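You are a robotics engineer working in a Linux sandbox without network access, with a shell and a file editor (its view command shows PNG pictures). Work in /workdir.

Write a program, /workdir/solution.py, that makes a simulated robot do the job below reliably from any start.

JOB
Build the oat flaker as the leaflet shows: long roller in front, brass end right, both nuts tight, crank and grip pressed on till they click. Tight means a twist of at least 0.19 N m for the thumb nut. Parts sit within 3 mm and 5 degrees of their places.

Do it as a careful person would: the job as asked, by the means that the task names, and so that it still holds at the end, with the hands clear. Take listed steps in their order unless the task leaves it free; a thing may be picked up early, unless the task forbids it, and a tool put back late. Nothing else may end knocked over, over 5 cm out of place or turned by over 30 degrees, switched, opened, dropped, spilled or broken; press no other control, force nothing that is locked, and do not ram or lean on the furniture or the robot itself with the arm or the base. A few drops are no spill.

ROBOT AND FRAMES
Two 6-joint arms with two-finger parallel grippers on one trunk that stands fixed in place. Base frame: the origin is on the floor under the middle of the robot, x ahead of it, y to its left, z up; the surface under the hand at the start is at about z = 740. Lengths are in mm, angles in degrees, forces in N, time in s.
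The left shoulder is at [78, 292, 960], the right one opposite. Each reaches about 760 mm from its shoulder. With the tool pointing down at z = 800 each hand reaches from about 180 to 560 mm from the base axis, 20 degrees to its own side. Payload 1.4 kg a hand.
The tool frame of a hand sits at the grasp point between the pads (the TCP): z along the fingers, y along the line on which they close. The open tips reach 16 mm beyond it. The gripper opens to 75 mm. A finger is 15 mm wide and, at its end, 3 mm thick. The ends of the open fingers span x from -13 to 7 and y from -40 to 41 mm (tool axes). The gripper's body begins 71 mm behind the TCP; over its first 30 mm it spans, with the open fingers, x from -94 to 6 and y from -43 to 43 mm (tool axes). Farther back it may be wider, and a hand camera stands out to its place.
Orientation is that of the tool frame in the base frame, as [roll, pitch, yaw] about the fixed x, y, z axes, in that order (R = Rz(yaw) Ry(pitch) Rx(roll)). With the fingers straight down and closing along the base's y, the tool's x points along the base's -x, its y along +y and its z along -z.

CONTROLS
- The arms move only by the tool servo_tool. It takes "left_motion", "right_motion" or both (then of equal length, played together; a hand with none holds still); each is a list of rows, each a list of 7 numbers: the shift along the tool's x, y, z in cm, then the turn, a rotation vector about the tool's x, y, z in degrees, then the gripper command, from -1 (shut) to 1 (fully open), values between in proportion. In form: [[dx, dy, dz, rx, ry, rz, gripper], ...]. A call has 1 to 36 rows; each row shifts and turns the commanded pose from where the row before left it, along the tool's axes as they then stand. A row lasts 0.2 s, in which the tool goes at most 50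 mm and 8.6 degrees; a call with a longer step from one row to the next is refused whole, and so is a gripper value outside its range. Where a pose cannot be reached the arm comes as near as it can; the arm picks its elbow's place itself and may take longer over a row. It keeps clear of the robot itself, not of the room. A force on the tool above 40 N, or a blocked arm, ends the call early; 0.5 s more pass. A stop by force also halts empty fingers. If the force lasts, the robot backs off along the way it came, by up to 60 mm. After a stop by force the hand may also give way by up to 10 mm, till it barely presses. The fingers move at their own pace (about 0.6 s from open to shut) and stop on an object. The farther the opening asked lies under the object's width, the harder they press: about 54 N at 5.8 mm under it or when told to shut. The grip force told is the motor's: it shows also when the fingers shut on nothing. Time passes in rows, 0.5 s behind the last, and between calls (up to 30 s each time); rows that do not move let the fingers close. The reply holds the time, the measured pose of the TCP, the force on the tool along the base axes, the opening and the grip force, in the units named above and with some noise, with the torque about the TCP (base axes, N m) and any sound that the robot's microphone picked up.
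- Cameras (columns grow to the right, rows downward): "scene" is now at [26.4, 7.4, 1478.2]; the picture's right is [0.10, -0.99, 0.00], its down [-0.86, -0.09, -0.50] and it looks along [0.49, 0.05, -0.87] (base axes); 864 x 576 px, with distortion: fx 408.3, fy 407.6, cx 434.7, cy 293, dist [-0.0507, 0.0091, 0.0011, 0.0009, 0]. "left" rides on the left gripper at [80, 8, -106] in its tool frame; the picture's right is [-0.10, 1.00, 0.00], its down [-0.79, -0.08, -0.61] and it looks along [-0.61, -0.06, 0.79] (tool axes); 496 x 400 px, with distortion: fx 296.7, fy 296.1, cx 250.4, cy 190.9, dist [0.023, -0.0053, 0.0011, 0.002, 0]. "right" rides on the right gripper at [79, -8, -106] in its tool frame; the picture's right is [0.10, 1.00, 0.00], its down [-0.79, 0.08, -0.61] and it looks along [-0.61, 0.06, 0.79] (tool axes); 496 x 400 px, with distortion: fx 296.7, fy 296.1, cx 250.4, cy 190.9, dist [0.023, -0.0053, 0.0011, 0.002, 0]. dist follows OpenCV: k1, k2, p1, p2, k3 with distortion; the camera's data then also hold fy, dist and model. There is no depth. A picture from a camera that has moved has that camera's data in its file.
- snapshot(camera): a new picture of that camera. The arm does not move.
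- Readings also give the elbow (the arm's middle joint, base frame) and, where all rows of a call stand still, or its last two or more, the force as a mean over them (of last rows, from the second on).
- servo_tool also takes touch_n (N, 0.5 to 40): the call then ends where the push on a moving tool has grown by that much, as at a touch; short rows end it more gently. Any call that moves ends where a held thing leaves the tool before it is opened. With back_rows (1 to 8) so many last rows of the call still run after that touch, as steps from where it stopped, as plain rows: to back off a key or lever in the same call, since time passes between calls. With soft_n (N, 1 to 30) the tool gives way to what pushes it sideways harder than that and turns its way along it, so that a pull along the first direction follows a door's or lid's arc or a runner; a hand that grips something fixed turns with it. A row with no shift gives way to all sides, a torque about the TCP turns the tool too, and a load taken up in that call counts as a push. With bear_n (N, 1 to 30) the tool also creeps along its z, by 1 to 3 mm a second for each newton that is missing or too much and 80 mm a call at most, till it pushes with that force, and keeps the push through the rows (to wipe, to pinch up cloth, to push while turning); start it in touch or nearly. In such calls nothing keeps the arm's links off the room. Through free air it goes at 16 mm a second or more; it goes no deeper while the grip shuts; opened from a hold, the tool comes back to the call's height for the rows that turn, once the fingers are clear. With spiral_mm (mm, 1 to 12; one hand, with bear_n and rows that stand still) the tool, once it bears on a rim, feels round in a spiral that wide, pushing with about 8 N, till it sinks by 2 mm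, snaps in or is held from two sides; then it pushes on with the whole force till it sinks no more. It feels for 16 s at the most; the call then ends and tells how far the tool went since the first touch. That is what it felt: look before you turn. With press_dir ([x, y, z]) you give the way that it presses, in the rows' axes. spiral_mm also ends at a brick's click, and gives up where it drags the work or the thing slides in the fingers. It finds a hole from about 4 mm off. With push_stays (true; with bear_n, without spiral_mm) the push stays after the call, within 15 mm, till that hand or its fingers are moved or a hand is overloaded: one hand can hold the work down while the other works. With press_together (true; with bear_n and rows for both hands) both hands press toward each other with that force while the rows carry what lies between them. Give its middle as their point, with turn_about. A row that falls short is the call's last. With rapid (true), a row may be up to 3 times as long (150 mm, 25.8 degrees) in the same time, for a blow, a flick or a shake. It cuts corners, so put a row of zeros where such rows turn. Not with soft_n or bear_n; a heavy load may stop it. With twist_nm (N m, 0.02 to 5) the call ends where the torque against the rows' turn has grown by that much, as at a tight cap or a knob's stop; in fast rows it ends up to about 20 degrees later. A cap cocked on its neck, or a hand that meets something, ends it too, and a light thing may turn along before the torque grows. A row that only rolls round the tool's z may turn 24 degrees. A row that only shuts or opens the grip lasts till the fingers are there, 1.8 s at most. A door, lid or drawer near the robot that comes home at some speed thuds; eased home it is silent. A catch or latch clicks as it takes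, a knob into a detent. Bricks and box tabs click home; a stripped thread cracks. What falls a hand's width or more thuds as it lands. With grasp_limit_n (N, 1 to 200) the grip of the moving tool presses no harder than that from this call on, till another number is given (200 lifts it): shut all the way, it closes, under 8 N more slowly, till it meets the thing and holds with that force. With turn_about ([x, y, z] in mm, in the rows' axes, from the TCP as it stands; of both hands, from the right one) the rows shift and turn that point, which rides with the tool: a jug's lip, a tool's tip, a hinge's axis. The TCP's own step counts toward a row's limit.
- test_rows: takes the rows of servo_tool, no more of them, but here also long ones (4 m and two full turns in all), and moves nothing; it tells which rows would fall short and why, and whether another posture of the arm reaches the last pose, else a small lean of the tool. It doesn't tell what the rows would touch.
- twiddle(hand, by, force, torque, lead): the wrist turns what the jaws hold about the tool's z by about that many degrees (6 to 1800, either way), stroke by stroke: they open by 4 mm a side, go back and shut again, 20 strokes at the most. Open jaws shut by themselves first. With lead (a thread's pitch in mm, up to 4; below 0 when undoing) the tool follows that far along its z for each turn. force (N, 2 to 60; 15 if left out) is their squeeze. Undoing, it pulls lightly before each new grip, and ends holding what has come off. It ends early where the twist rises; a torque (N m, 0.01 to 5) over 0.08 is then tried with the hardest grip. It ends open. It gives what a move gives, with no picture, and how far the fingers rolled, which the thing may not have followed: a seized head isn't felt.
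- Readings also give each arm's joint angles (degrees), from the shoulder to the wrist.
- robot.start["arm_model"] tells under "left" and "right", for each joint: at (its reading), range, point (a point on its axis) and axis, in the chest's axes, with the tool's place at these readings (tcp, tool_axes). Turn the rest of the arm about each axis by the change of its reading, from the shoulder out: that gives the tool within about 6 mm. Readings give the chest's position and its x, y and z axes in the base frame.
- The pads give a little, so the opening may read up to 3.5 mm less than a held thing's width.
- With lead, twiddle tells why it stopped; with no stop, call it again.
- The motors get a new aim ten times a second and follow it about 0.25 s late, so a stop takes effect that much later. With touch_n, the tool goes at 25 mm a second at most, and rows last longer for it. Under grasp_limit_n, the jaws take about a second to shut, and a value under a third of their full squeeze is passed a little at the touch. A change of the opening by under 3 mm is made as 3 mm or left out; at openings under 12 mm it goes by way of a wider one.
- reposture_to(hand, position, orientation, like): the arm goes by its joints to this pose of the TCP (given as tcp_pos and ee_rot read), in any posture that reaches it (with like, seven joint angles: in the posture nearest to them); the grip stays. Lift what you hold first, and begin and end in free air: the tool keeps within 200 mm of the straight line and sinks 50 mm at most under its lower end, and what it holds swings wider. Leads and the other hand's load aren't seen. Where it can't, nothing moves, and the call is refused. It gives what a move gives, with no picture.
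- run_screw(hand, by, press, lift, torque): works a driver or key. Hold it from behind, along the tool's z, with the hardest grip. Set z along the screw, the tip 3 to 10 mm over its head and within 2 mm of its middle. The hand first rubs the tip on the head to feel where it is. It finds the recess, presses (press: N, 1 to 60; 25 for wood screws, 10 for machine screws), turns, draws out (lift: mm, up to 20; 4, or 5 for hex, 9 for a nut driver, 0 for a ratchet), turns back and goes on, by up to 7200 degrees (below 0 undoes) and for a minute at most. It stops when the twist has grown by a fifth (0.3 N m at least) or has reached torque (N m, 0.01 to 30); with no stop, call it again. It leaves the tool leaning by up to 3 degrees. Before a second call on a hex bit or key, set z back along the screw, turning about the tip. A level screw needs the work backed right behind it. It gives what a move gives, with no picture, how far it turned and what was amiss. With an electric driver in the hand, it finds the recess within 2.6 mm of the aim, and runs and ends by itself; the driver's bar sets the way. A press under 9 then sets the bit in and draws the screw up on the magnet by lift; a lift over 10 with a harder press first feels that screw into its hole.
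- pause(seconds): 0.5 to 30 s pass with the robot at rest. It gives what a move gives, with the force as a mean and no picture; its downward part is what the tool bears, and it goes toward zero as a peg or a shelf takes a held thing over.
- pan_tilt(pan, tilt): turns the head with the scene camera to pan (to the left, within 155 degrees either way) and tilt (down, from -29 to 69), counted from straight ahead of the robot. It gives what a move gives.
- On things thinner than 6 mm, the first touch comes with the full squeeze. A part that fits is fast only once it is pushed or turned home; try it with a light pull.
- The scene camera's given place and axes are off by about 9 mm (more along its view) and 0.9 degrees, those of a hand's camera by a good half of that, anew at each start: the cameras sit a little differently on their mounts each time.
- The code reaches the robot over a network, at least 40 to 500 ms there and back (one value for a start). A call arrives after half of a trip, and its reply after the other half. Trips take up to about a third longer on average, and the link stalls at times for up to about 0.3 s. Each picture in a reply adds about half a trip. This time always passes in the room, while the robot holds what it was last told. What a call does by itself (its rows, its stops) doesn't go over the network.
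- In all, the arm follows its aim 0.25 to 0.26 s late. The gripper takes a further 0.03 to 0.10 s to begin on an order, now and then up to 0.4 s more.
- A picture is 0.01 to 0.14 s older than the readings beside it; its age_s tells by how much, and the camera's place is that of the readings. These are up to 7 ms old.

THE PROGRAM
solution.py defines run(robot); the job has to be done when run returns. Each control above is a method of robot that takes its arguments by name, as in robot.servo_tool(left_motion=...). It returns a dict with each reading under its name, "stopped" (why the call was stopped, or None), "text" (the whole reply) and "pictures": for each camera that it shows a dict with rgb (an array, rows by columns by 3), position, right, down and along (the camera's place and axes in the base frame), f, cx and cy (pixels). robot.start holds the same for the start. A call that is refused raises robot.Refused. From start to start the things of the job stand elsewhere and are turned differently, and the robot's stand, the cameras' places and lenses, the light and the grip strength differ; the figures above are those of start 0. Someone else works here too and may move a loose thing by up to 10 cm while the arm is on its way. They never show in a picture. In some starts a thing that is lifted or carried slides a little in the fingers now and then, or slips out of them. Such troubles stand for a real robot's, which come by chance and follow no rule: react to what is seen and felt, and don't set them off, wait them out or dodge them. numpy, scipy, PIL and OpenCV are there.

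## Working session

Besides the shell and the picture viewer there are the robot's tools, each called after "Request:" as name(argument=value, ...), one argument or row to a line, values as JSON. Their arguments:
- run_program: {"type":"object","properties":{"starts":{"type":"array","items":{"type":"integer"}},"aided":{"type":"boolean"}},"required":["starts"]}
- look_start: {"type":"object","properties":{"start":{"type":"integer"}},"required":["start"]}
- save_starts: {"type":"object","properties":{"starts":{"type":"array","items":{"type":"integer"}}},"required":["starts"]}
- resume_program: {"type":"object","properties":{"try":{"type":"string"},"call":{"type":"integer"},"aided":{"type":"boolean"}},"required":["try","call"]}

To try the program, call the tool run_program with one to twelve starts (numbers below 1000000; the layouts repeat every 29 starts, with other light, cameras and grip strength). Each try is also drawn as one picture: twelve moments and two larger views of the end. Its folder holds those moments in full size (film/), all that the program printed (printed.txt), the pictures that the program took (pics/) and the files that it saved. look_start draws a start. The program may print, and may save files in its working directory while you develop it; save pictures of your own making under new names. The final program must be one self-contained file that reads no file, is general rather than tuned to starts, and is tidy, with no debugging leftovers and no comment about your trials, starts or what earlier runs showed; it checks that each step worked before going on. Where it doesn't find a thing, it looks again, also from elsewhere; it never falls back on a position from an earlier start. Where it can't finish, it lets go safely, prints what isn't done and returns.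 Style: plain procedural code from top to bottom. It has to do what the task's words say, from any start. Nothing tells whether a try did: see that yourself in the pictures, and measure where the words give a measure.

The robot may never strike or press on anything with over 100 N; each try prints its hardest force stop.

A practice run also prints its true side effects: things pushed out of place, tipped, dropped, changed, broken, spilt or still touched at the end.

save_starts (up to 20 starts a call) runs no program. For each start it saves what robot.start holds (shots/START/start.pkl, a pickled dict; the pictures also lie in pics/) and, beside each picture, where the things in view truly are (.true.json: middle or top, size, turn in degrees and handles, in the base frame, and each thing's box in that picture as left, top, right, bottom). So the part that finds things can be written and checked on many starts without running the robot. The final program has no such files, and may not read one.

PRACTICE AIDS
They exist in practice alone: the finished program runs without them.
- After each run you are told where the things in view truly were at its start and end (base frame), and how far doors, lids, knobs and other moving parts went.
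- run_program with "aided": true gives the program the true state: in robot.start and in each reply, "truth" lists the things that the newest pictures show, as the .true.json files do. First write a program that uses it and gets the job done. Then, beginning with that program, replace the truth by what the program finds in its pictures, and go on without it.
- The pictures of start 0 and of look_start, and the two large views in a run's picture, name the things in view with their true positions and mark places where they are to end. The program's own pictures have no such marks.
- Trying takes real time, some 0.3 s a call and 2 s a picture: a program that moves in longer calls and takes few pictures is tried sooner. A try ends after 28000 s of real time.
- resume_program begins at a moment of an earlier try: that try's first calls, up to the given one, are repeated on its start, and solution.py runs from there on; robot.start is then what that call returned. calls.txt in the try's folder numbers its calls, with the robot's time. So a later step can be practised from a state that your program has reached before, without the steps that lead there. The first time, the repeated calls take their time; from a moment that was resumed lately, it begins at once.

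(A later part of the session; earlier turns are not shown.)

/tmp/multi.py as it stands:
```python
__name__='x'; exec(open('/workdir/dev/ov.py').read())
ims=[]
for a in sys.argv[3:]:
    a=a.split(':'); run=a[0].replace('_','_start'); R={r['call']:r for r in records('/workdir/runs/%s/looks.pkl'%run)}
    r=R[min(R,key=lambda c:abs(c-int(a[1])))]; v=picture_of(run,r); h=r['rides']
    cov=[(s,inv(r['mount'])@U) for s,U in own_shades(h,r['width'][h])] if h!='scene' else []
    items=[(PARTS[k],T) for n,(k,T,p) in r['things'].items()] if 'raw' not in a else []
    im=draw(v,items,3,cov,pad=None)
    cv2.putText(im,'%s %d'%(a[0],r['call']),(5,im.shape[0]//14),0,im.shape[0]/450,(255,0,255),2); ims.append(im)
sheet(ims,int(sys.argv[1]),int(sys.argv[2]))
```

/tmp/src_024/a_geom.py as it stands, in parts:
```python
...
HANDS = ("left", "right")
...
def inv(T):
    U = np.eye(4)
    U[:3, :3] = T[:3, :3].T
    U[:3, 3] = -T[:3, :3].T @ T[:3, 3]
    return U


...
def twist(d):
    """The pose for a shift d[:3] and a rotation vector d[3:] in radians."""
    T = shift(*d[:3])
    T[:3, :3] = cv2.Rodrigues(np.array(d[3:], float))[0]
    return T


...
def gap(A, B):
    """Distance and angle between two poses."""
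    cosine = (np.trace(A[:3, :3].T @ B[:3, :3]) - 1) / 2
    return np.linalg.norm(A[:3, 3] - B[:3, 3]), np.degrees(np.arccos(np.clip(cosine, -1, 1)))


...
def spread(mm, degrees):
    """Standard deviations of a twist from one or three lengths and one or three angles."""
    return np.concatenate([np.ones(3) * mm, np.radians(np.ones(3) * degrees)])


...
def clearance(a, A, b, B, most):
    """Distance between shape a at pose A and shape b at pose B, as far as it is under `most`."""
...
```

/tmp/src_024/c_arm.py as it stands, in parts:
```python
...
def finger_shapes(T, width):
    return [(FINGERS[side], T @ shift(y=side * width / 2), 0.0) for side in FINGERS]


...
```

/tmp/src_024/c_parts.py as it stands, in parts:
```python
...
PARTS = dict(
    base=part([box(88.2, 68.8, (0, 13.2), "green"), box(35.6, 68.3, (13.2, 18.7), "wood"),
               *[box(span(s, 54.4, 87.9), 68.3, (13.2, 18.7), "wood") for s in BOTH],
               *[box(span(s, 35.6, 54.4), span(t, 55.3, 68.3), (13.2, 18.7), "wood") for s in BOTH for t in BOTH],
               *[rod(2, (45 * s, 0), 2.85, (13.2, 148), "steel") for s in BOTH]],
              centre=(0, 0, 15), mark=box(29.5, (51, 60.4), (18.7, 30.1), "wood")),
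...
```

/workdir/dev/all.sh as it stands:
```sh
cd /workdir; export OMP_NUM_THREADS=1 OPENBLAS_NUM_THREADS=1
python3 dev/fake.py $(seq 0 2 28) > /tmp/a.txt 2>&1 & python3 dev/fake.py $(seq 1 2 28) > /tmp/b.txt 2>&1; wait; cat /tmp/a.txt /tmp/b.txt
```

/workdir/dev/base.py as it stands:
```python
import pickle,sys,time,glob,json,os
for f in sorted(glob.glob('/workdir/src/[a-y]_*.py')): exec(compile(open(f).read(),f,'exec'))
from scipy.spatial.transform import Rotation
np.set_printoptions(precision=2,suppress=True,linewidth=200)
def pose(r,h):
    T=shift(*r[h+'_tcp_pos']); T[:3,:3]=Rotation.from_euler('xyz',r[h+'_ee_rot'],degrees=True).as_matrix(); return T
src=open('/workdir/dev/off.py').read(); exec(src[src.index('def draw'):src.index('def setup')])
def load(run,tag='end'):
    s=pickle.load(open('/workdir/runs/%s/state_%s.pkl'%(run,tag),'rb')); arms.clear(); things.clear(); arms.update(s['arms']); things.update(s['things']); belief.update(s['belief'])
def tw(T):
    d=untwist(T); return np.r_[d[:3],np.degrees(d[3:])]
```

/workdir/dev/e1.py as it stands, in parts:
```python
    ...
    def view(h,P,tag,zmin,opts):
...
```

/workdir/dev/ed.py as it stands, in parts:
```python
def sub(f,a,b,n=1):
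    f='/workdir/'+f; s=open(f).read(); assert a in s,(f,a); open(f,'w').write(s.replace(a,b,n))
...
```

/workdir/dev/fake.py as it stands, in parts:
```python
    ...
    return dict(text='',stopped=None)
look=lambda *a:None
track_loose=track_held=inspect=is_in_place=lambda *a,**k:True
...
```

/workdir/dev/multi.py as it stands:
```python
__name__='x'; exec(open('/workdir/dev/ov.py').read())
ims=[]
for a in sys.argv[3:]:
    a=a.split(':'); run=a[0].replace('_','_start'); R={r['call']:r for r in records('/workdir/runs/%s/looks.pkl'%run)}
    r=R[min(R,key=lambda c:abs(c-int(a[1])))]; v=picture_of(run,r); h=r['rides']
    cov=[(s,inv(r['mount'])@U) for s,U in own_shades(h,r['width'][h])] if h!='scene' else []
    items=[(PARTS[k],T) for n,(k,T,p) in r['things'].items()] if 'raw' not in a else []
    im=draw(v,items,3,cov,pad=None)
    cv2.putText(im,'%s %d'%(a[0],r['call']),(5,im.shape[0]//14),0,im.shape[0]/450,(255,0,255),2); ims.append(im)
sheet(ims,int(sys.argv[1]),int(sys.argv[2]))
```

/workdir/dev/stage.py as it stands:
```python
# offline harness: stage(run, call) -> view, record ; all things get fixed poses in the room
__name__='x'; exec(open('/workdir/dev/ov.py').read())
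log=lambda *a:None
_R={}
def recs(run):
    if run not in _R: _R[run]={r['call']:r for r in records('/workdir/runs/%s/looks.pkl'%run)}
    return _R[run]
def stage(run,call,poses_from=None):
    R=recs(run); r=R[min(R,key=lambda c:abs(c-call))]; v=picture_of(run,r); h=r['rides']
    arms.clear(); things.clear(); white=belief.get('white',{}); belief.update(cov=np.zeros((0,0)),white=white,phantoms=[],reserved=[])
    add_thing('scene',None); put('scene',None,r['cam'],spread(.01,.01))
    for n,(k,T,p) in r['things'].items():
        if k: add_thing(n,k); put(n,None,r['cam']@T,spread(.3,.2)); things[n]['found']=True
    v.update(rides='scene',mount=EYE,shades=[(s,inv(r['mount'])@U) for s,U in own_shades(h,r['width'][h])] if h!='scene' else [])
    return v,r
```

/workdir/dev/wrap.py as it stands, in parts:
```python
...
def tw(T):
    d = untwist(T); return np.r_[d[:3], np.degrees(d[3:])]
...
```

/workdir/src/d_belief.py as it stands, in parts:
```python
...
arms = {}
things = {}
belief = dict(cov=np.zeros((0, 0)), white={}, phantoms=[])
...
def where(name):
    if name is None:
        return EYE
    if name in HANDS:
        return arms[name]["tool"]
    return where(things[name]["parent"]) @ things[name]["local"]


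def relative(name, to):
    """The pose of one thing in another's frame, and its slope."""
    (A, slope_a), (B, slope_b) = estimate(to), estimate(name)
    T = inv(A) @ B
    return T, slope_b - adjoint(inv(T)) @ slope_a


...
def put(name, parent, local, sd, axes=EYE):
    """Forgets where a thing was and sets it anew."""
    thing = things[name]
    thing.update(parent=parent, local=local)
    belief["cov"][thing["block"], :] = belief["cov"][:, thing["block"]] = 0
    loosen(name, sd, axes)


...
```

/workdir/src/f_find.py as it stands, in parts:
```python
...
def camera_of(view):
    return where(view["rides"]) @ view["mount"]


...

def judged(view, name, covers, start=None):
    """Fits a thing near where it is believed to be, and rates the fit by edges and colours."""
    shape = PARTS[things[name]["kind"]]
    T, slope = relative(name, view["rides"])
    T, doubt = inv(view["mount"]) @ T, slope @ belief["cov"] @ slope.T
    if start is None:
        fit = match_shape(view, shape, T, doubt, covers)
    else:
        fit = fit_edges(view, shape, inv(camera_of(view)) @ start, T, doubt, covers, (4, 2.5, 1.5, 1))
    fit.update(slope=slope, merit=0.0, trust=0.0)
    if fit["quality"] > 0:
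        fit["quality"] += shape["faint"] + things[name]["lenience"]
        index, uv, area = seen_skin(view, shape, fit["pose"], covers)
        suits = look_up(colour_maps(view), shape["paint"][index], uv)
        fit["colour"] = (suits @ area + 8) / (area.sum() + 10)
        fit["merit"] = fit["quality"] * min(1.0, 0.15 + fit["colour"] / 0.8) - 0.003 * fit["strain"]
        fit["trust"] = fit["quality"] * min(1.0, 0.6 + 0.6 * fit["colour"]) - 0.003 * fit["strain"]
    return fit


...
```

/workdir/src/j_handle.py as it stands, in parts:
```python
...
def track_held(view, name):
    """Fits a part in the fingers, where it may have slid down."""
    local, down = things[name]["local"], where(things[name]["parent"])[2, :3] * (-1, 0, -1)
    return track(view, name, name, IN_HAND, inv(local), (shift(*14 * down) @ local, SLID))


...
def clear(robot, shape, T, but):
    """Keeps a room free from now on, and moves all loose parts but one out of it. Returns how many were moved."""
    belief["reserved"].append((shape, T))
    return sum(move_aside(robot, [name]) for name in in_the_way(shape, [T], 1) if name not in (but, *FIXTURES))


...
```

View /tmp/m.png

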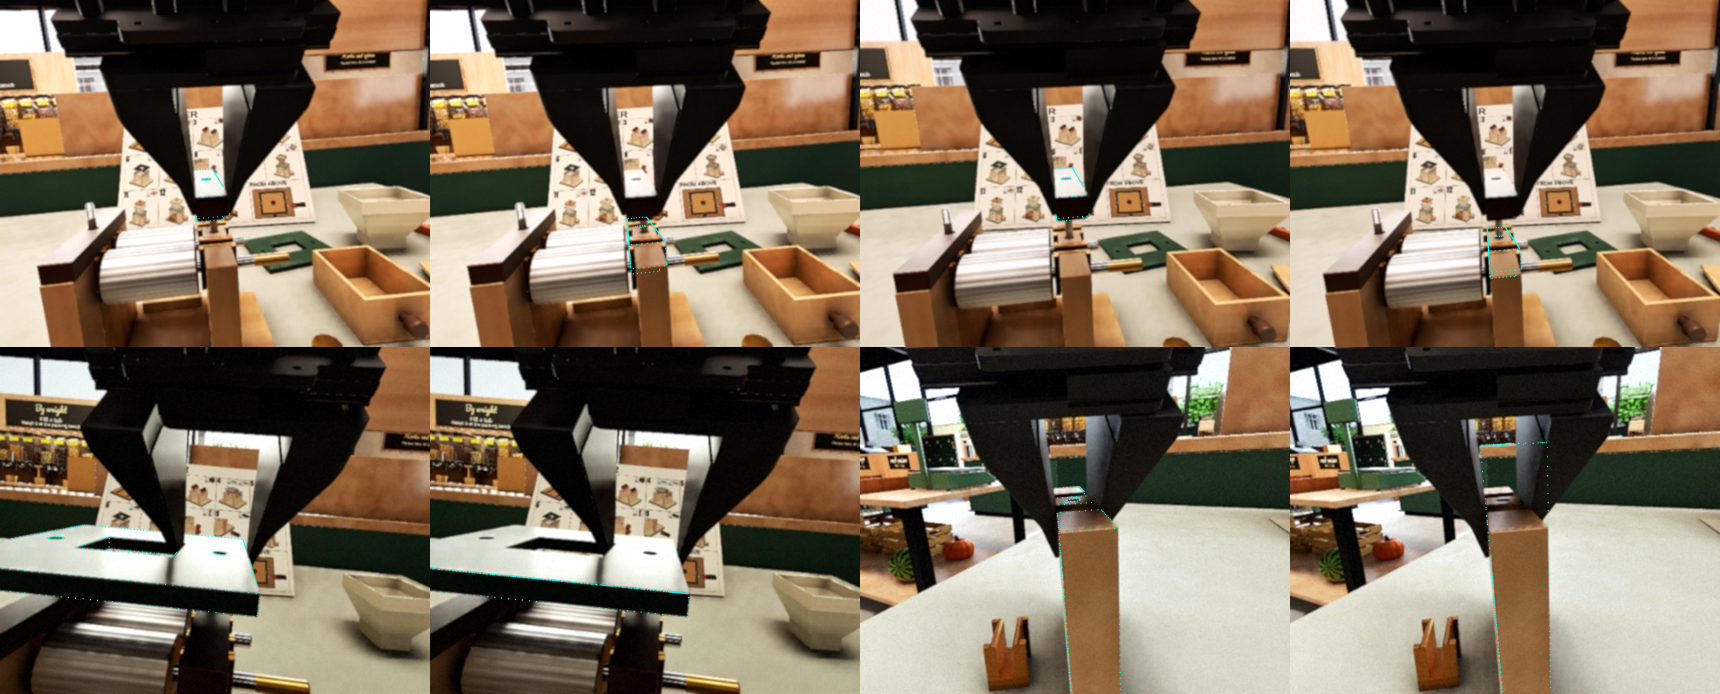

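```bash
cd /workdir && export OMP_NUM_THREADS=1 OPENBLAS_NUM_THREADS=1; grep -n "def finger_shapes" -A6 src/*.py; grep -n "def clearance" -A22 src/*.py; cat > /tmp/e3.py <<'E'
exec(open('/workdir/dev/ed.py').read())
sub('src/f_find.py','''def judged(view''','''def is_gripped(hand, shape, T):
    return all(clearance(finger, U, shape, T, 3) < 2.5 for finger, U, _ in finger_shapes(where(hand), arms[hand]["span"]))


def judged(view''')
sub('src/f_find.py','''    shape = PARTS[things[name]["kind"]]
    T, slope = relative(name, view["rides"])
    T, doubt = inv''','''    shape, parent = PARTS[things[name]["kind"]], things[name]["parent"]
    T, slope = relative(name, view["rides"])
    T, doubt = inv''')
sub('src/f_find.py','''    if fit["quality"] > 0:
        fit["quality"] +=''','''    if fit["quality"] > 0 and (parent not in HANDS or is_gripped(parent, shape, camera_of(view) @ fit["pose"])):
        fit["quality"] +=''')
E
python3 /tmp/e3.py; cat > /tmp/t4.py <<'E'
exec(open('/workdir/dev/stage.py').read())
H=[x for x in pickle.load(open('/tmp/held.pkl','rb')) if x[3] and x[0].startswith(sys.argv[1])]
rng=np.random.default_rng(0); K=set(rng.choice(len(H),int(sys.argv[2]),replace=False)); H=[x for k,x in enumerate(H) if k in K or np.linalg.norm(x[5][:3])>4]; n=0
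_e=estimate
def estimate(name): return (arms[name]['tool'],np.zeros((6,len(belief['cov'])))) if name in HANDS else _e(name)
for run,call,name,own,ok,d in H:
    v,r=stage(run,call); d=np.r_[d[:3],np.radians(d[3:])]; h=r['rides']
    T0=where(name)@inv(twist(d)); tool=r['tool'][h]; T1=where(name)
    arms[h]=dict(tool=tool,span=r['width'][h]+1); put(name,h,inv(tool)@T0,spread(.4,.3))
    _l=learn
    def learn2(slope,miss,noise):
        A=dict(arms); arms.clear(); _l(slope,miss,noise); arms.update(A)
    learn=learn2; seen=track_held(v,name); n+=1; learn=_l
    if gap(T1,where(name))[0]>3 or seen!=ok: print(run,call,name,ok,seen,tw(inv(T1)@where(name)),flush=True)
print(n)
E
python3 /tmp/t4.py 024 600 > /tmp/t4a.txt 2>&1 & python3 /tmp/t4.py 023 550 > /tmp/t4b.txt 2>&1; wait; cat /tmp/t4a.txt /tmp/t4b.txt
```

```text
src/c_arm.py:66:def finger_shapes(T, width):
src/c_arm.py-67-    return [(FINGERS[side], T @ shift(y=side * width / 2), 0.0) for side in FINGERS]
src/c_arm.py-68-
src/c_arm.py-69-
src/c_arm.py-70-def robot_shapes(hand, T, width):
src/c_arm.py-71-    """The solid parts of a hand and its arm, each with its pose and the berth it is given."""
src/c_arm.py-72-    frames = chain(hand, joints_for(hand, T))
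src/a_geom.py:152:def clearance(a, A, b, B, most):
src/a_geom.py-153-    """Distance between shape a at pose A and shape b at pose B, as far as it is under `most`."""
src/a_geom.py-154-    T = inv(A) @ B
src/a_geom.py-155-    middle = T[:3, :3] @ b["mid"] + T[:3, 3]
src/a_geom.py-156-    if np.linalg.norm(middle - np.clip(middle, a["low"], a["high"])) > b["radius"] + most:
src/a_geom.py-157-        return most
src/a_geom.py-158-    for shape, P in ((a, apply(T, b["wire"])), (b, apply(inv(T), a["wire"]))):
src/a_geom.py-159-        P = P[((P > shape["low"] - most) & (P < shape["high"] + most)).all(1)]
src/a_geom.py-160-        if len(P):
src/a_geom.py-161-            most = min(most, depth(shape["planes"], P).min())
src/a_geom.py-162-        if most < 0:
src/a_geom.py-163-            break
src/a_geom.py-164-    return most
024_start108 915 lid True True [ 6.27 -4.27 -3.33 -0.5  -1.1   0.38]
024_start110 269 bearing 3 True True [ 0.06  2.81 -1.72  4.46  0.03 -0.08]
024_start110 889 hopper True True [ 1.2  -6.46  3.08 -3.62  0.17  1.73]
024_start93 152 cheek 1 True True [ -0.05  -2.12 -34.52  -1.62   0.13   0.15]
024_start93 154 cheek 1 True True [  0.06  -1.12 -38.44  -1.06  -0.01   0.05]
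024_start93 157 cheek 1 True True [  0.07  -0.52 -38.82  -0.68  -0.01   0.05]
024_start93 162 cheek 1 True True [  0.06  -0.15 -33.32   0.24  -0.05   0.11]
024_start93 177 cheek 1 True True [  0.02  -2.3  -32.16  -1.21  -0.08   0.11]
024_start93 181 cheek 1 True True [ 0.65  3.78  9.36  2.32 -0.67 -0.37]
024_start93 186 cheek 1 True True [ -1.25  -0.04 -18.65   0.23   0.24  -0.95]
024_start93 192 cheek 1 True True [-0.75 -1.96 26.69 -2.31  0.69 -0.18]
610
023_start62 238 bearing 3 True False [ 7.48 -3.62 -1.27 -1.2  -3.7  20.9 ]
023_start65 4584 lid True False [-2.62  0.41 24.82  0.5   0.4  -0.6 ]
023_start72 141 cheek 2 True True [ -0.89  -5.33 -16.89  -5.21   0.86   0.03]
023_start72 226 bearing 1 True True [-0.01  3.08 -2.19 -0.99  0.11  0.05]
023_start72 264 bearing 1 True True [ 0.1   6.69 -2.6  15.74 -0.2  -0.01]
023_start73 975 hopper False True [ 0.16 -0.4   0.14 -0.17  0.1  -0.5 ]
023_start77 43 bearing 4 True False [ 0.17  0.14 -1.8  -1.8  -1.2  29.7 ]
023_start82 825 grip True True [ 3.94 -0.43 -3.03  0.1  -3.36  0.15]
023_start85 69 grip True True [-0.53 -0.33  4.88  0.1  10.93  0.21]
023_start85 344 short False True [-0.03 -0.06  0.    0.01  0.01 -0.02]
559
```

```bash
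cd /workdir && export OMP_NUM_THREADS=1 OPENBLAS_NUM_THREADS=1; awk '$1>=4578 && $1<=4600' runs/023_start65/log.txt | cut -c1-170 | head -40; cat > /tmp/t6.py <<'E'
exec(open('/workdir/dev/stage.py').read())
for run,call,name in (('023_start65',4584,'lid'),('024_start99',199,'cheek 2'),('024_start99',257,'bearing 1'),('024_start107',287,'bearing 3')):
    v,r=stage(run,call); h=r['rides']; sh=PARTS[things[name]['kind']]
    print(run,name,r['width'][h],[clearance(f,U,sh,where(name),9) for f,U,_ in finger_shapes(r['tool'][h],r['width'][h]+1)],(inv(r['tool'][h])@where(name))[:3,3])
E
python3 /tmp/t6.py; grep -n "FINGERS\b" -A3 src/c_arm.py | head -20
```

```text
4578  9699     is_in_place right lid
4579  9699      track lid True m0.57/q0.59/L1134/s6 m0.61/q0.62/L1128/s3 moved [ 0.6 -1.1  0.2 -0.  -0.1 -0.1]
4579  9699     is_in_place  -> True  
4581  9704    set_opening right 0 ->   
4584  9707    track lid True m0.29/q0.33/L1136/s12 m0.64/q0.69/L999/s16 moved [  2.8  -0.6 -24.8  -0.5  -0.4   0.6]
4584  9707   set_down lid [right g236 open38 cost0.5 way[-12.  -0.  43.]]
4585  9708    CALL servo_tool {} | right joints allow a turn about the tool's z of: [130.0, -110.0] stopped in row 1 (right hand): the held thing left the tool; the comma
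4585  9708 MISHAP stopped in row 1 (right hand): the held thing left the tool; the commanded pose is now the measured one
4585  9708 ==== SKIPPED 17
4585  9708 recover 
4586  9710  set_opening right 37.8 ->   
4586  9710 refresh 
4587  9714  travel right [ 220. -520. 1010.] None ->   
4588  9714  search deck [406.   7. 887.] 135 ->   
4588  9714  search deck ->   
4588  9714  search lid [ 554. -357.  760.] 135 -> q0.66 c0.94 m0.66  
4588  9714  search hopper [ 349. -121.  771.] 135 ->   
4588  9714  search hopper ->   (5s)
4588  9714  hunt 
4588  9714   look_at left [406.   7. 740.] 300 0
4589  9724    travel left [313. 103. 911.] 75 ->   
4590  9724   look_at  ->   
4590  9724   confirm base:0.45 keeper1:0.11 cheek1:0.63 keeper2:0.13 long:0.08 bearing3:0.68 bearing2:0.78 short:0.31 cheek2:0.33 bearing4:0.02
4590  9724   search deck [406.   7. 740.] 200 0.5 ->   
4590  9724   search deck [406.   5. 816.] 95 0.6 18.7 ->   
4590  9724   search hopper [406.   7. 740.] 200 0.5 ->   
4590  9724   search hopper [406.   5. 816.] 95 0.6 18.7 ->   
4591  9731   travel left [ 220.  520. 1010.] None ->   
4591  9731   look_at right [ 349. -121.  740.] 300 0
4592  9735    travel right [ 267. -184.  872.] 75 ->   
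4593  9735   look_at  ->   
4593  9735   confirm base:0.73 crank:0.70 bearing4:0.75 cheek2:0.59 grip:0.76 bearing1:0.79 keeper2:0.44
4593  9735   search deck [ 349. -121.  740.] 200 0.5 ->   
4593  9735   search deck [406.   5. 816.] 95 0.6 18.7 ->   
4593  9735   search hopper [ 349. -121.  740.] 200 0.5 ->   
4593  9735   search hopper [406.   5. 816.] 95 0.6 18.7 ->   
4594  9740   travel right [ 220. -520. 1010.] None ->   
4594  9740   look_at left [406.   5. 740.] 300 0
4595  9744    travel left [312. 102. 911.] 75 ->   
4596  9744   look_at  ->   
023_start65 lid 12.6 [np.float64(6.795997615204044), np.float64(6.720293421319738)] [10.3  -0.56 58.37]
024_start99 cheek 2 17.4 [np.float64(0.29126554312845343), np.float64(0.27511527085721355)] [35.51 -0.03 71.91]
024_start99 bearing 1 24.8 [np.float64(0.38558012310496537), np.float64(0.0639558314144768)] [12.46 -0.2  33.34]
024_start107 bearing 3 24.8 [np.float64(0.2453742870005744), np.float64(0.30760922731660045)] [10.96 -0.04 31.29]
55:FINGERS = {side: finger_shape(side) for side in (1, -1)}
56-PALM = hull_of([box((-95, 9), 46, (-101, -68)), rod(2, (-44, 0), 32, (-200, -101), n=12)], 6.0)
57-LENS = hull_of([box(17, 17, (-30, 4))], 6.0)
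58-STALK = hull_of([solid([(x + a, y, z + b) for x, z in ((-15, -150), (85, -120)) for a, b in ((0, 0), (3, 12), (1, -6))
--
67:    return [(FINGERS[side], T @ shift(y=side * width / 2), 0.0) for side in FINGERS]
68-
69-
70-def robot_shapes(hand, T, width):
```

```bash
cd /workdir && cp /tmp/a.txt /tmp/a_old.txt; cp /tmp/b.txt /tmp/b_old.txt; time bash dev/all.sh | cut -c1-260
```

```text
Traceback (most recent call last):
  File "/workdir/dev/fake.py", line 80, in <module>
    try: refresh(None); step(None,*d); worst=max(worst,time.time()-t1)
                        ~~~~^^^^^^^^^
  File "/workdir/src/l_job.py", line 18, in mount
    check_seated(robot, fit["hand"], fit["name"], seat, Z)
    ~~~~~~~~~~~~^^^^^^^^^^^^^^^^^^^^^^^^^^^^^^^^^^^^^^^^^^
  File "/workdir/src/j_handle.py", line 468, in check_seated
    views.append(dict(view, rides="base", mount=inv(where("base")) @ camera_of(view)))
                                                                     ~~~~~~~~~^^^^^^
  File "/workdir/src/f_find.py", line 25, in camera_of
    return where(view["rides"]) @ view["mount"]
                 ~~~~^^^^^^^^^
TypeError: 'NoneType' object is not subscriptable
Traceback (most recent call last):
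  File "/workdir/dev/fake.py", line 80, in <module>
    try: refresh(None); step(None,*d); worst=max(worst,time.time()-t1)
                        ~~~~^^^^^^^^^
  File "/workdir/src/l_job.py", line 18, in mount
    check_seated(robot, fit["hand"], fit["name"], seat, Z)
    ~~~~~~~~~~~~^^^^^^^^^^^^^^^^^^^^^^^^^^^^^^^^^^^^^^^^^^
  File "/workdir/src/j_handle.py", line 468, in check_seated
    views.append(dict(view, rides="base", mount=inv(where("base")) @ camera_of(view)))
                                                                     ~~~~~~~~~^^^^^^
  File "/workdir/src/f_find.py", line 25, in camera_of
    return where(view["rides"]) @ view["mount"]
                 ~~~~^^^^^^^^^
TypeError: 'NoneType' object is not subscriptable
real	0m9.996s
user	0m16.442s
sys	0m0.914s
```

```bash
cd /workdir && sed -i 's/^look=lambda \*a:None/look=lambda *a:dict(rides=None,mount=EYE)/' dev/fake.py && time bash dev/all.sh | cut -c1-260
```

```text
0 25s/6 ~bear0 ~bear0 ~nut 0 S5/5(65@48,65@48) l29 l29 l15 r29 l15 l15 l21 l59 l15 ~keep4 l15 r30 l14 Nl234 l15 Nl222 ~box0 ~grip0 l30 C(a90 w10 at[  5.  12. -18.]) Pl11/0.05 Pr17/0.12 E r45 Pl11/0.05 Pr28/0.31 r29 r45 l0
2 20s/6 ~grip0 ~nut 0 ~nut 0 S7/7(65@48,65@48) l29 l29 l30 r30 l15 l29 l21 l60 l30 l30 r30 r30 Nl222 l29 Nr228 ~box0 ~grip0 r15 C(a90 w10 at[  5.  13. -21.]) Pl11/0.03 Pr15/0.02 E r30 Pl11/0.03 Pr28/0.38 r45 r30 ~box0 r0
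4 21s/6 ~grip0 ~nut 0 ~nut 0 S6/6(65@48,65@48) l29 l29 l29 l29 l29 ~bear4 r29 l21 l60 ~keep4 l30 ~keep4 l30 r30 l15 Nl228 l30 Nr222 ~box0 ~grip0 r15 C(a90 w10 at[  5.  13. -21.]) Pl11/0.04 Pr17/0.08 E r30 Pl11/0.04 Pr28/0.34 r30 r30 ~box0 r0
6 25s/8 ~bear0 ~bear0 ~grip0 ~nut 0 S6/6(65@48,65@48) l29 l29 l15 l30 l44 l30 l21 l60 l15 l15 r30 l29 Nl228 l15 Nl222 ~box0 ~grip0 r0 C(a90 w10 at[  5.  13. -21.]) Pl11/0.05 Pr17/0.11 E r45 Pl11/0.05 Pr25/0.34 r45 r30 ~box0 r29
8 31s/12 ~bear0 ~grip0 ~nut 0 ~nut 0 S14/21(65@48,85@62) S8/8(65@48,85@62) l29 l29 l15 r15 l0 l15 l21 l59 l15 ~keep4 l30 r30 l15 Nl234 r14 Nl210 ~lid0 ~grip0 r15 C(a90 w10 at[  5.  13. -21.]) Pl11/0.04 Pr17/0.09 E r30 Pl11/0.04 Pr28/0.31 r29 r30 r0
10 24s/8 ~bear0 ~box0 ~grip0 ~nut 0 ~nut 0 S9/9(65@48,65@48) l29 l29 l15 l29 l15 l29 l21 l46 ~keep4 l15 ~keep4 l30 r30 l15 Nl234 l14 Nl210 ~box0 ~lid0 r30 C(a75 w10 at[  5.  13. -18.]) Pl11/0.04 Pr17/0.09 E l49 Pl11/0.04 Pr28/0.38 r29 l30 r0
12 28s/11 ~bear0 ~bear0 ~bear0 ~grip0 ~nut 0 ~nut 0 S7/7(65@48,65@48) l29 l29 l14 r29 l15 l30 l21 l60 l30 ~keep4 l15 r29 l14 Nl228 r14 Nl222 ~box0 ~grip0 ~cran0 r15 C(a90 w10 at[  5.  13. -21.]) Pl11/0.04 Pr17/0.10 E r45 Pl11/0.04 Pr28/0.31 ~hopp4 r29 r30 r0
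14 23s/7 ~bear0 ~bear0 ~cran0 ~grip0 S6/6(65@48,65@48) l29 l29 l0 r29 l15 l30 l21 l60 l15 ~keep4 l30 r29 l15 Nl228 l14 Nl222 ~box0 ~grip0 l30 C(a90 w10 at[  5.  12. -18.]) Pl11/0.04 Pr17/0.10 E r45 Pl11/0.04 Pr28/0.31 r44 r30 r0
16 25s/8 ~bear0 ~bear0 ~bear0 ~grip0 S8/8(65@48,65@48) l29 l29 l15 r30 l15 l15 l21 l59 ~keep0 l15 ~keep4 l30 r29 l15 Nl234 r29 Nl210 ~box0 r15 C(a90 w10 at[  5.  13. -21.]) Pl11/0.04 Pr17/0.09 E r45 Pl11/0.04 Pr28/0.31 r45 r30 ~box0 r29
18 33s/10 ~bear0 ~bear0 ~bear0 ~grip0 ~nut 0 ~nut 0 S8/8(65@48,65@48) l29 l29 l0 l30 l15 r30 l21 l60 l15 ~keep4 l30 E ~box0 ~lid0 r45 l14 Nl234 r29 Nl222 ~grip0 ~cran0 r15 C(a90 w10 at[  5.  13. -21.]) Pl11/0.05 Pr17/0.12 E r45 Pl11/0.05 Pr25/0.27 ~hopp0 r29 r
20 22s/7 ~bear0 ~box0 ~grip0 ~nut 0 ~nut 0 S6/6(65@48,65@48) l29 l29 l15 r29 l0 l29 l21 l60 l30 ~keep4 l30 r30 l15 Nl234 r14 Nl210 ~box0 ~lid0 r15 C(a90 w10 at[  5.  13. -21.]) Pl11/0.04 Pr17/0.09 E l49 Pl11/0.04 Pr28/0.31 r29 r29 ~box0 r29
22 21s/5 ~bear0 ~grip0 ~nut 0 S8/8(65@48,65@48) l29 l29 l14 r29 l15 l15 l21 l60 l30 l30 r29 l14 Nl228 r29 Nl222 ~box0 ~cran0 r15 C(a90 w10 at[  5.  13. -21.]) Pl11/0.05 Pr17/0.12 E r38 Pl11/0.05 Pr28/0.31 ~hopp0 r44 r30 ~box0 r29
24 23s/5 ~bear0 ~grip0 ~nut 0 S4/4(65@48,65@48) l29 l29 l14 r14 l15 l15 l21 l60 l15 l30 r29 l14 Nl228 l15 Nl222 ~box0 r14 C(a90 w10 at[  5.  12. -17.]) Pl11/0.05 Pr17/0.12 E r30 Pl11/0.05 Pr28/0.31 r29 r30 r29
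26 21s/6 ~bear0 ~grip0 ~nut 0 ~nut 0 S6/6(65@48,65@48) l29 l29 l29 r15 l29 r15 l21 l59 l45 l30 r30 l15 Nl228 r14 Nr222 ~box0 r15 C(a90 w10 at[  5.  13. -21.]) Pl11/0.04 Pr17/0.08 E ~grip0 l49 Pl11/0.04 Pr28/0.33 r29 r30 r29
28 20s/5 ~grip0 ~nut 0 ~nut 0 S7/7(65@48,65@48) l29 l29 l15 l44 l15 l30 l21 l60 l30 ~keep4 l30 r29 l14 Nl234 r14 Nl222 ~box0 ~lid0 r15 C(a90 w10 at[  5.  13. -21.]) Pl11/0.04 Pr17/0.10 E l49 Pl11/0.04 Pr28/0.31 r44 r30 ~box0 r29
1 27s/8 ~bear0 ~bear0 ~grip0 ~nut 0 S7/7(65@48,65@48) l29 l29 l15 l29 l15 r29 l21 l60 l45 l45 r30 l14 Nl234 r29 Nl210 ~box0 ~lid0 r29 C(a90 w10 at[  5.  12. -18.]) Pl11/0.04 Pr17/0.09 E ~grip0 r45 Pl11/0.04 Pr28/0.31 r30 r29 r0
3 25s/11 ~bear0 ~bear0 ~grip0 ~nut 0 ~nut 0 S15/15(85@62,65@48) l29 l29 l29 r15 l30 l15 l21 l60 l15 l30 r30 r29 Nl228 l29 Nr222 ~box0 r15 C(a90 w10 at[  5.  13. -21.]) Pl11/0.04 Pr17/0.08 E r45 Pl11/0.04 Pr28/0.34 r30 r29 ~box0 r0
5 27s/14 ~bear0 ~bear0 ~grip0 ~nut 0 ~nut 0 S10/18(65@48,105@50) S9/9(65@48,85@62) l29 l29 r30 r29 l15 l30 l21 l59 l15 ~keep4 l30 r30 l15 Nl228 l30 Nr222 ~box0 r0 C(a90 w10 at[  5.  13. -40.]) Pl11/0.04 Pr17/0.08 E r30 Pl11/0.04 Pr28/0.33 r30 r29 ~box0 r29
7 27s/12 ~bear0 ~bear0 ~grip0 ~nut 0 S10/19(65@48,105@50) S10/10(85@62,85@62) l29 l29 l0 l29 l29 r30 l21 l60 l45 ~keep4 l30 r30 r29 Nl234 l29 Nl210 ~box0 r15 C(a90 w10 at[  5.  13. -21.]) Pl11/0.04 Pr17/0.09 E r45 Pl11/0.04 Pr28/0.31 ~hopp4 l30 r29 ~box0 r29
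9 26s/9 ~bear0 ~deck0 ~grip0 ~nut 0 ~nut 0 S6/6(65@48,65@48) l29 l29 l15 r30 l29 r15 l21 l59 l45 ~keep4 l30 r30 l15 Nl222 r15 Nr222 ~box0 r15 C(a90 w10 at[  5.  13. -21.]) Pl11/0.03 Pr17/0.08 E ~grip0 r45 Pl11/0.03 Pr28/0.35 r44 r30 ~box0 r0
11 21s/6 S3/3(65@48,65@48) l29 l29 l14 l29 l14 l14 l21 l60 l15 l30 r29 l15 Nl234 l29 Nl222 ~box0 ~cran0 r15 C(a90 w10 at[  5.  13. -21.]) Pl11/0.04 Pr17/0.10 E ~grip0 l49 Pl11/0.04 Pr28/0.31 r30 r29 ~box0 l0
13 20s/8 ~bear0 ~bear0 ~cran0 ~nut 0 ~nut 0 S8/8(65@48,65@48) l29 l29 l29 l30 l15 l15 l21 l60 l30 l45 r29 l14 Nl234 r15 Nl222 ~box0 ~grip0 r15 C(a90 w10 at[  5.  13. -21.]) Pl11/0.04 Pr17/0.10 E r30 Pl11/0.04 Pr28/0.31 r44 r29 r0
15 22s/9 ~bear0 ~grip0 ~nut 0 ~nut 0 S7/7(105@50,65@48) l29 l29 l15 r29 l15 l44 l21 l60 l30 l45 ~deck4 l15 l14 Nl234 r29 Nl222 ~box0 r15 C(a90 w10 at[  5.  13. -21.]) Pl11/0.05 Pr17/0.12 E r45 Pl11/0.05 Pr25/0.27 r29 r45 l14
17 24s/12 ~bear0 ~grip0 ~nut 0 ~nut 0 S4/17(65@48) S8/14(105@25,85@62) S7/7(85@62,65@48) l29 l29 l29 l30 l15 l15 l21 l60 l45 ~keep4 l30 r30 r29 Nl228 l14 Nr210 ~box0 r0 C(a90 w10 at[  5.  13. -24.]) Pl11/0.04 Pr17/0.09 E r29 Pl11/0.04 Pr28/0.32 ~hopp0 r29 r29 
19 26s/6 ~bear4 ~nut 0 ~nut 0 S5/5(65@48,65@48) l29 l29 l15 l14 l15 r29 l21 l59 l45 l45 r29 l14 Nl234 r29 Nl222 ~box0 ~cran0 r15 C(a90 w10 at[  5.  13. -21.]) Pl11/0.05 Pr17/0.12 E ~grip0 l49 Pl11/0.05 Pr25/0.27 r29 r44 l0
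21 20s/6 ~bear0 ~grip0 ~nut 0 S7/7(65@48,65@48) l29 l29 l14 r29 l30 l0 l21 l45 l30 l30 r30 l14 Nl234 l14 Nl210 ~box0 r15 C(a90 w10 at[  5.  13. -21.]) Pl11/0.04 Pr17/0.09 E l49 Pl11/0.04 Pr28/0.31 r29 r30 ~box0 l0
23 19s/7 ~bear0 ~bear0 ~grip0 ~nut 0 S8/8(65@48,65@48) l29 l29 l29 l30 l30 l15 l21 l60 l15 l30 r29 r29 Nl234 r14 Nl210 ~box0 ~cran0 r15 C(a90 w10 at[  5.  13. -21.]) Pl11/0.04 Pr17/0.09 E r45 Pl11/0.04 Pr28/0.31 ~hopp0 r30 r30 r29
25 22s/6 ~bear0 ~nut 0 ~nut 0 S7/7(65@48,105@50) l29 l29 l14 r29 l15 l0 l21 l60 l15 l30 r30 l14 Nl228 l15 Nl222 ~box0 ~grip0 l29 C(a90 w10 at[  5.  12. -18.]) Pl11/0.05 Pr17/0.12 E r50 Pl11/0.05 Pr28/0.31 r29 r29 ~box0 r29
27 25s/6 ~bear0 ~deck0 ~grip0 S6/6(65@48,65@48) l29 l29 l15 r14 l15 ~bear4 l15 l21 l60 l15 l30 l30 l15 Nl234 r15 Nl210 ~box0 ~lid0 ~cran0 r69 C(a45 w22 at[19.  0.  6.]) Pl11/0.04 Pr17/0.09 E r45 Pl11/0.04 Pr28/0.31 r30 r29 l14
real	6m4.100s
user	11m27.750s
sys	0m1.416s
```

```bash
cd /workdir && sed -n 1,59p src/c_parts.py | cut -c1-200; grep -h "set_down hopper\|set_down deck" runs/02[1-4]*/log.txt | cut -c1-100; grep -E "^(7|12) " /tmp/a_old.txt /tmp/b_old.txt | cut -c150-
```

```text
# ------------------------------------------------------------------ the parts
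# Each part has the axes of the finished flaker: x to the right, y to the back, z up.

BOTH = (-1, 1)
X, Y, Z = np.eye(3)
ROUGH, LOOSE = 2.0, 4.0


def span(side, a, b):
    return sorted((side * a, side * b))


def walls(levels, thick, colour):
    """A square funnel through levels of (height, half length, half width)."""
    found = []
    for pair in zip(levels, levels[1:]):
        for s in BOTH:
            for along in BOTH:
                found.append(solid([((s, u)[::along][0] * (x - d), (s, u)[::along][1] * (y - d), z)
                                    for z, x, y in pair for d in (0, thick) for u in BOTH], colour))
    return found


def resting(shape, down):
    """The pose in which a shape lies on z = 0, over the origin, with about this side down."""
    planes = ConvexHull(shape["points"]).equations
    way = -(planes[:, :3] @ shape["centre"] + planes[:, 3]) / np.maximum(planes[:, :3] @ down, 1e-9)
    up = -down if shape["spin"] is not None else -planes[way.argmin(), :3]
    T = inv(frame(shape["centre"], np.cross(up, X if abs(up[0]) < 0.7 else Y), up))
    return shift(z=-apply(T, shape["points"])[:, 2].min()) @ T


def flat(width, axis, *centres, fault=0.0):
    """Places where a part can be pinched along an axis. From a fault of ROUGH on, that is only good for moving it;
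    from LOOSE on, the part shifts in the fingers."""
    return [(np.array(centre, float), axis, width, fault) for centre in centres]


def around(width, axis, *centres, angles=range(0, 180, 15), fault=0.0):
    """Places where something round can be pinched from all sides."""
    return [pinch for a in angles for pinch in flat(width, apply(turn(axis, a), np.eye(3)[(axis + 2) % 3]), *centres, fault=fault)]


def askew(width, axis, *centres, angle=22):
    """Pinches that meet a part at an angle, so that it turns as the fingers shut."""
    return [pinch for side in BOTH for pinch in flat(width, apply(turn(2, side * angle), axis), *centres, fault=LOOSE)]


def part(solids, holes=(), centre=None, downs=(-Z,), usual=1, spin=None, twin=None, mark=None, faint=0.0, pinches=(), step=2.5):
    """A part's shape with the sides it can lie on (`downs`, of which the first `usual` are likely), the axis it is round about (`spin`),
    and the axis of a half turn that changes nothing (`twin`) or the one solid that shows a half turn about z (`mark`).
    `faint` is the share of its edges that hardly show."""
    shape = model(solids + [mark] if mark else solids, holes, step)
    shape.update(centre=shape["mid"] if centre is None else np.array(centre, float), usual=usual, spin=spin, faint=faint, pinches=pinches,
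                 twins=[EYE] if twin is None else [EYE, turn(twin, 180)], mark=mark and model([mark]))
    spins = [EYE] if spin is None else [turn(spin, a) for a in range(0, 360, 15)]
    return dict(shape, rests=[resting(shape, down) for down in downs], alike=np.array([A @ B for A in shape["twins"] for B in spins]))
2355  4943   set_down hopper [right g821 open19 cost0.3 way[ 0. -8. 44.]]
2382  5008   set_down hopper [right g1067 open19 cost0.8 way[-16. -28.  32.]]
2411  5079   set_down hopper [right g1067 open19 cost0.8 way[-16. -28.  32.]]
 616  1602     set_down deck [right g1082 open53 cost1.2 way[-0. -0. 45.]]
  42   130  set_down deck [right g353 open52 cost1.1 way[-22.   0.  39.]]
3016  6030   set_down hopper [right g578 open19 cost0.4 way[ 1.  2. 45.]]
  50   147  set_down deck [right g1198 open53 cost1.2 way[-12.  -0.  43.]]
  44   133  set_down deck [right g353 open52 cost1.4 way[-22.   0.  39.]]
```

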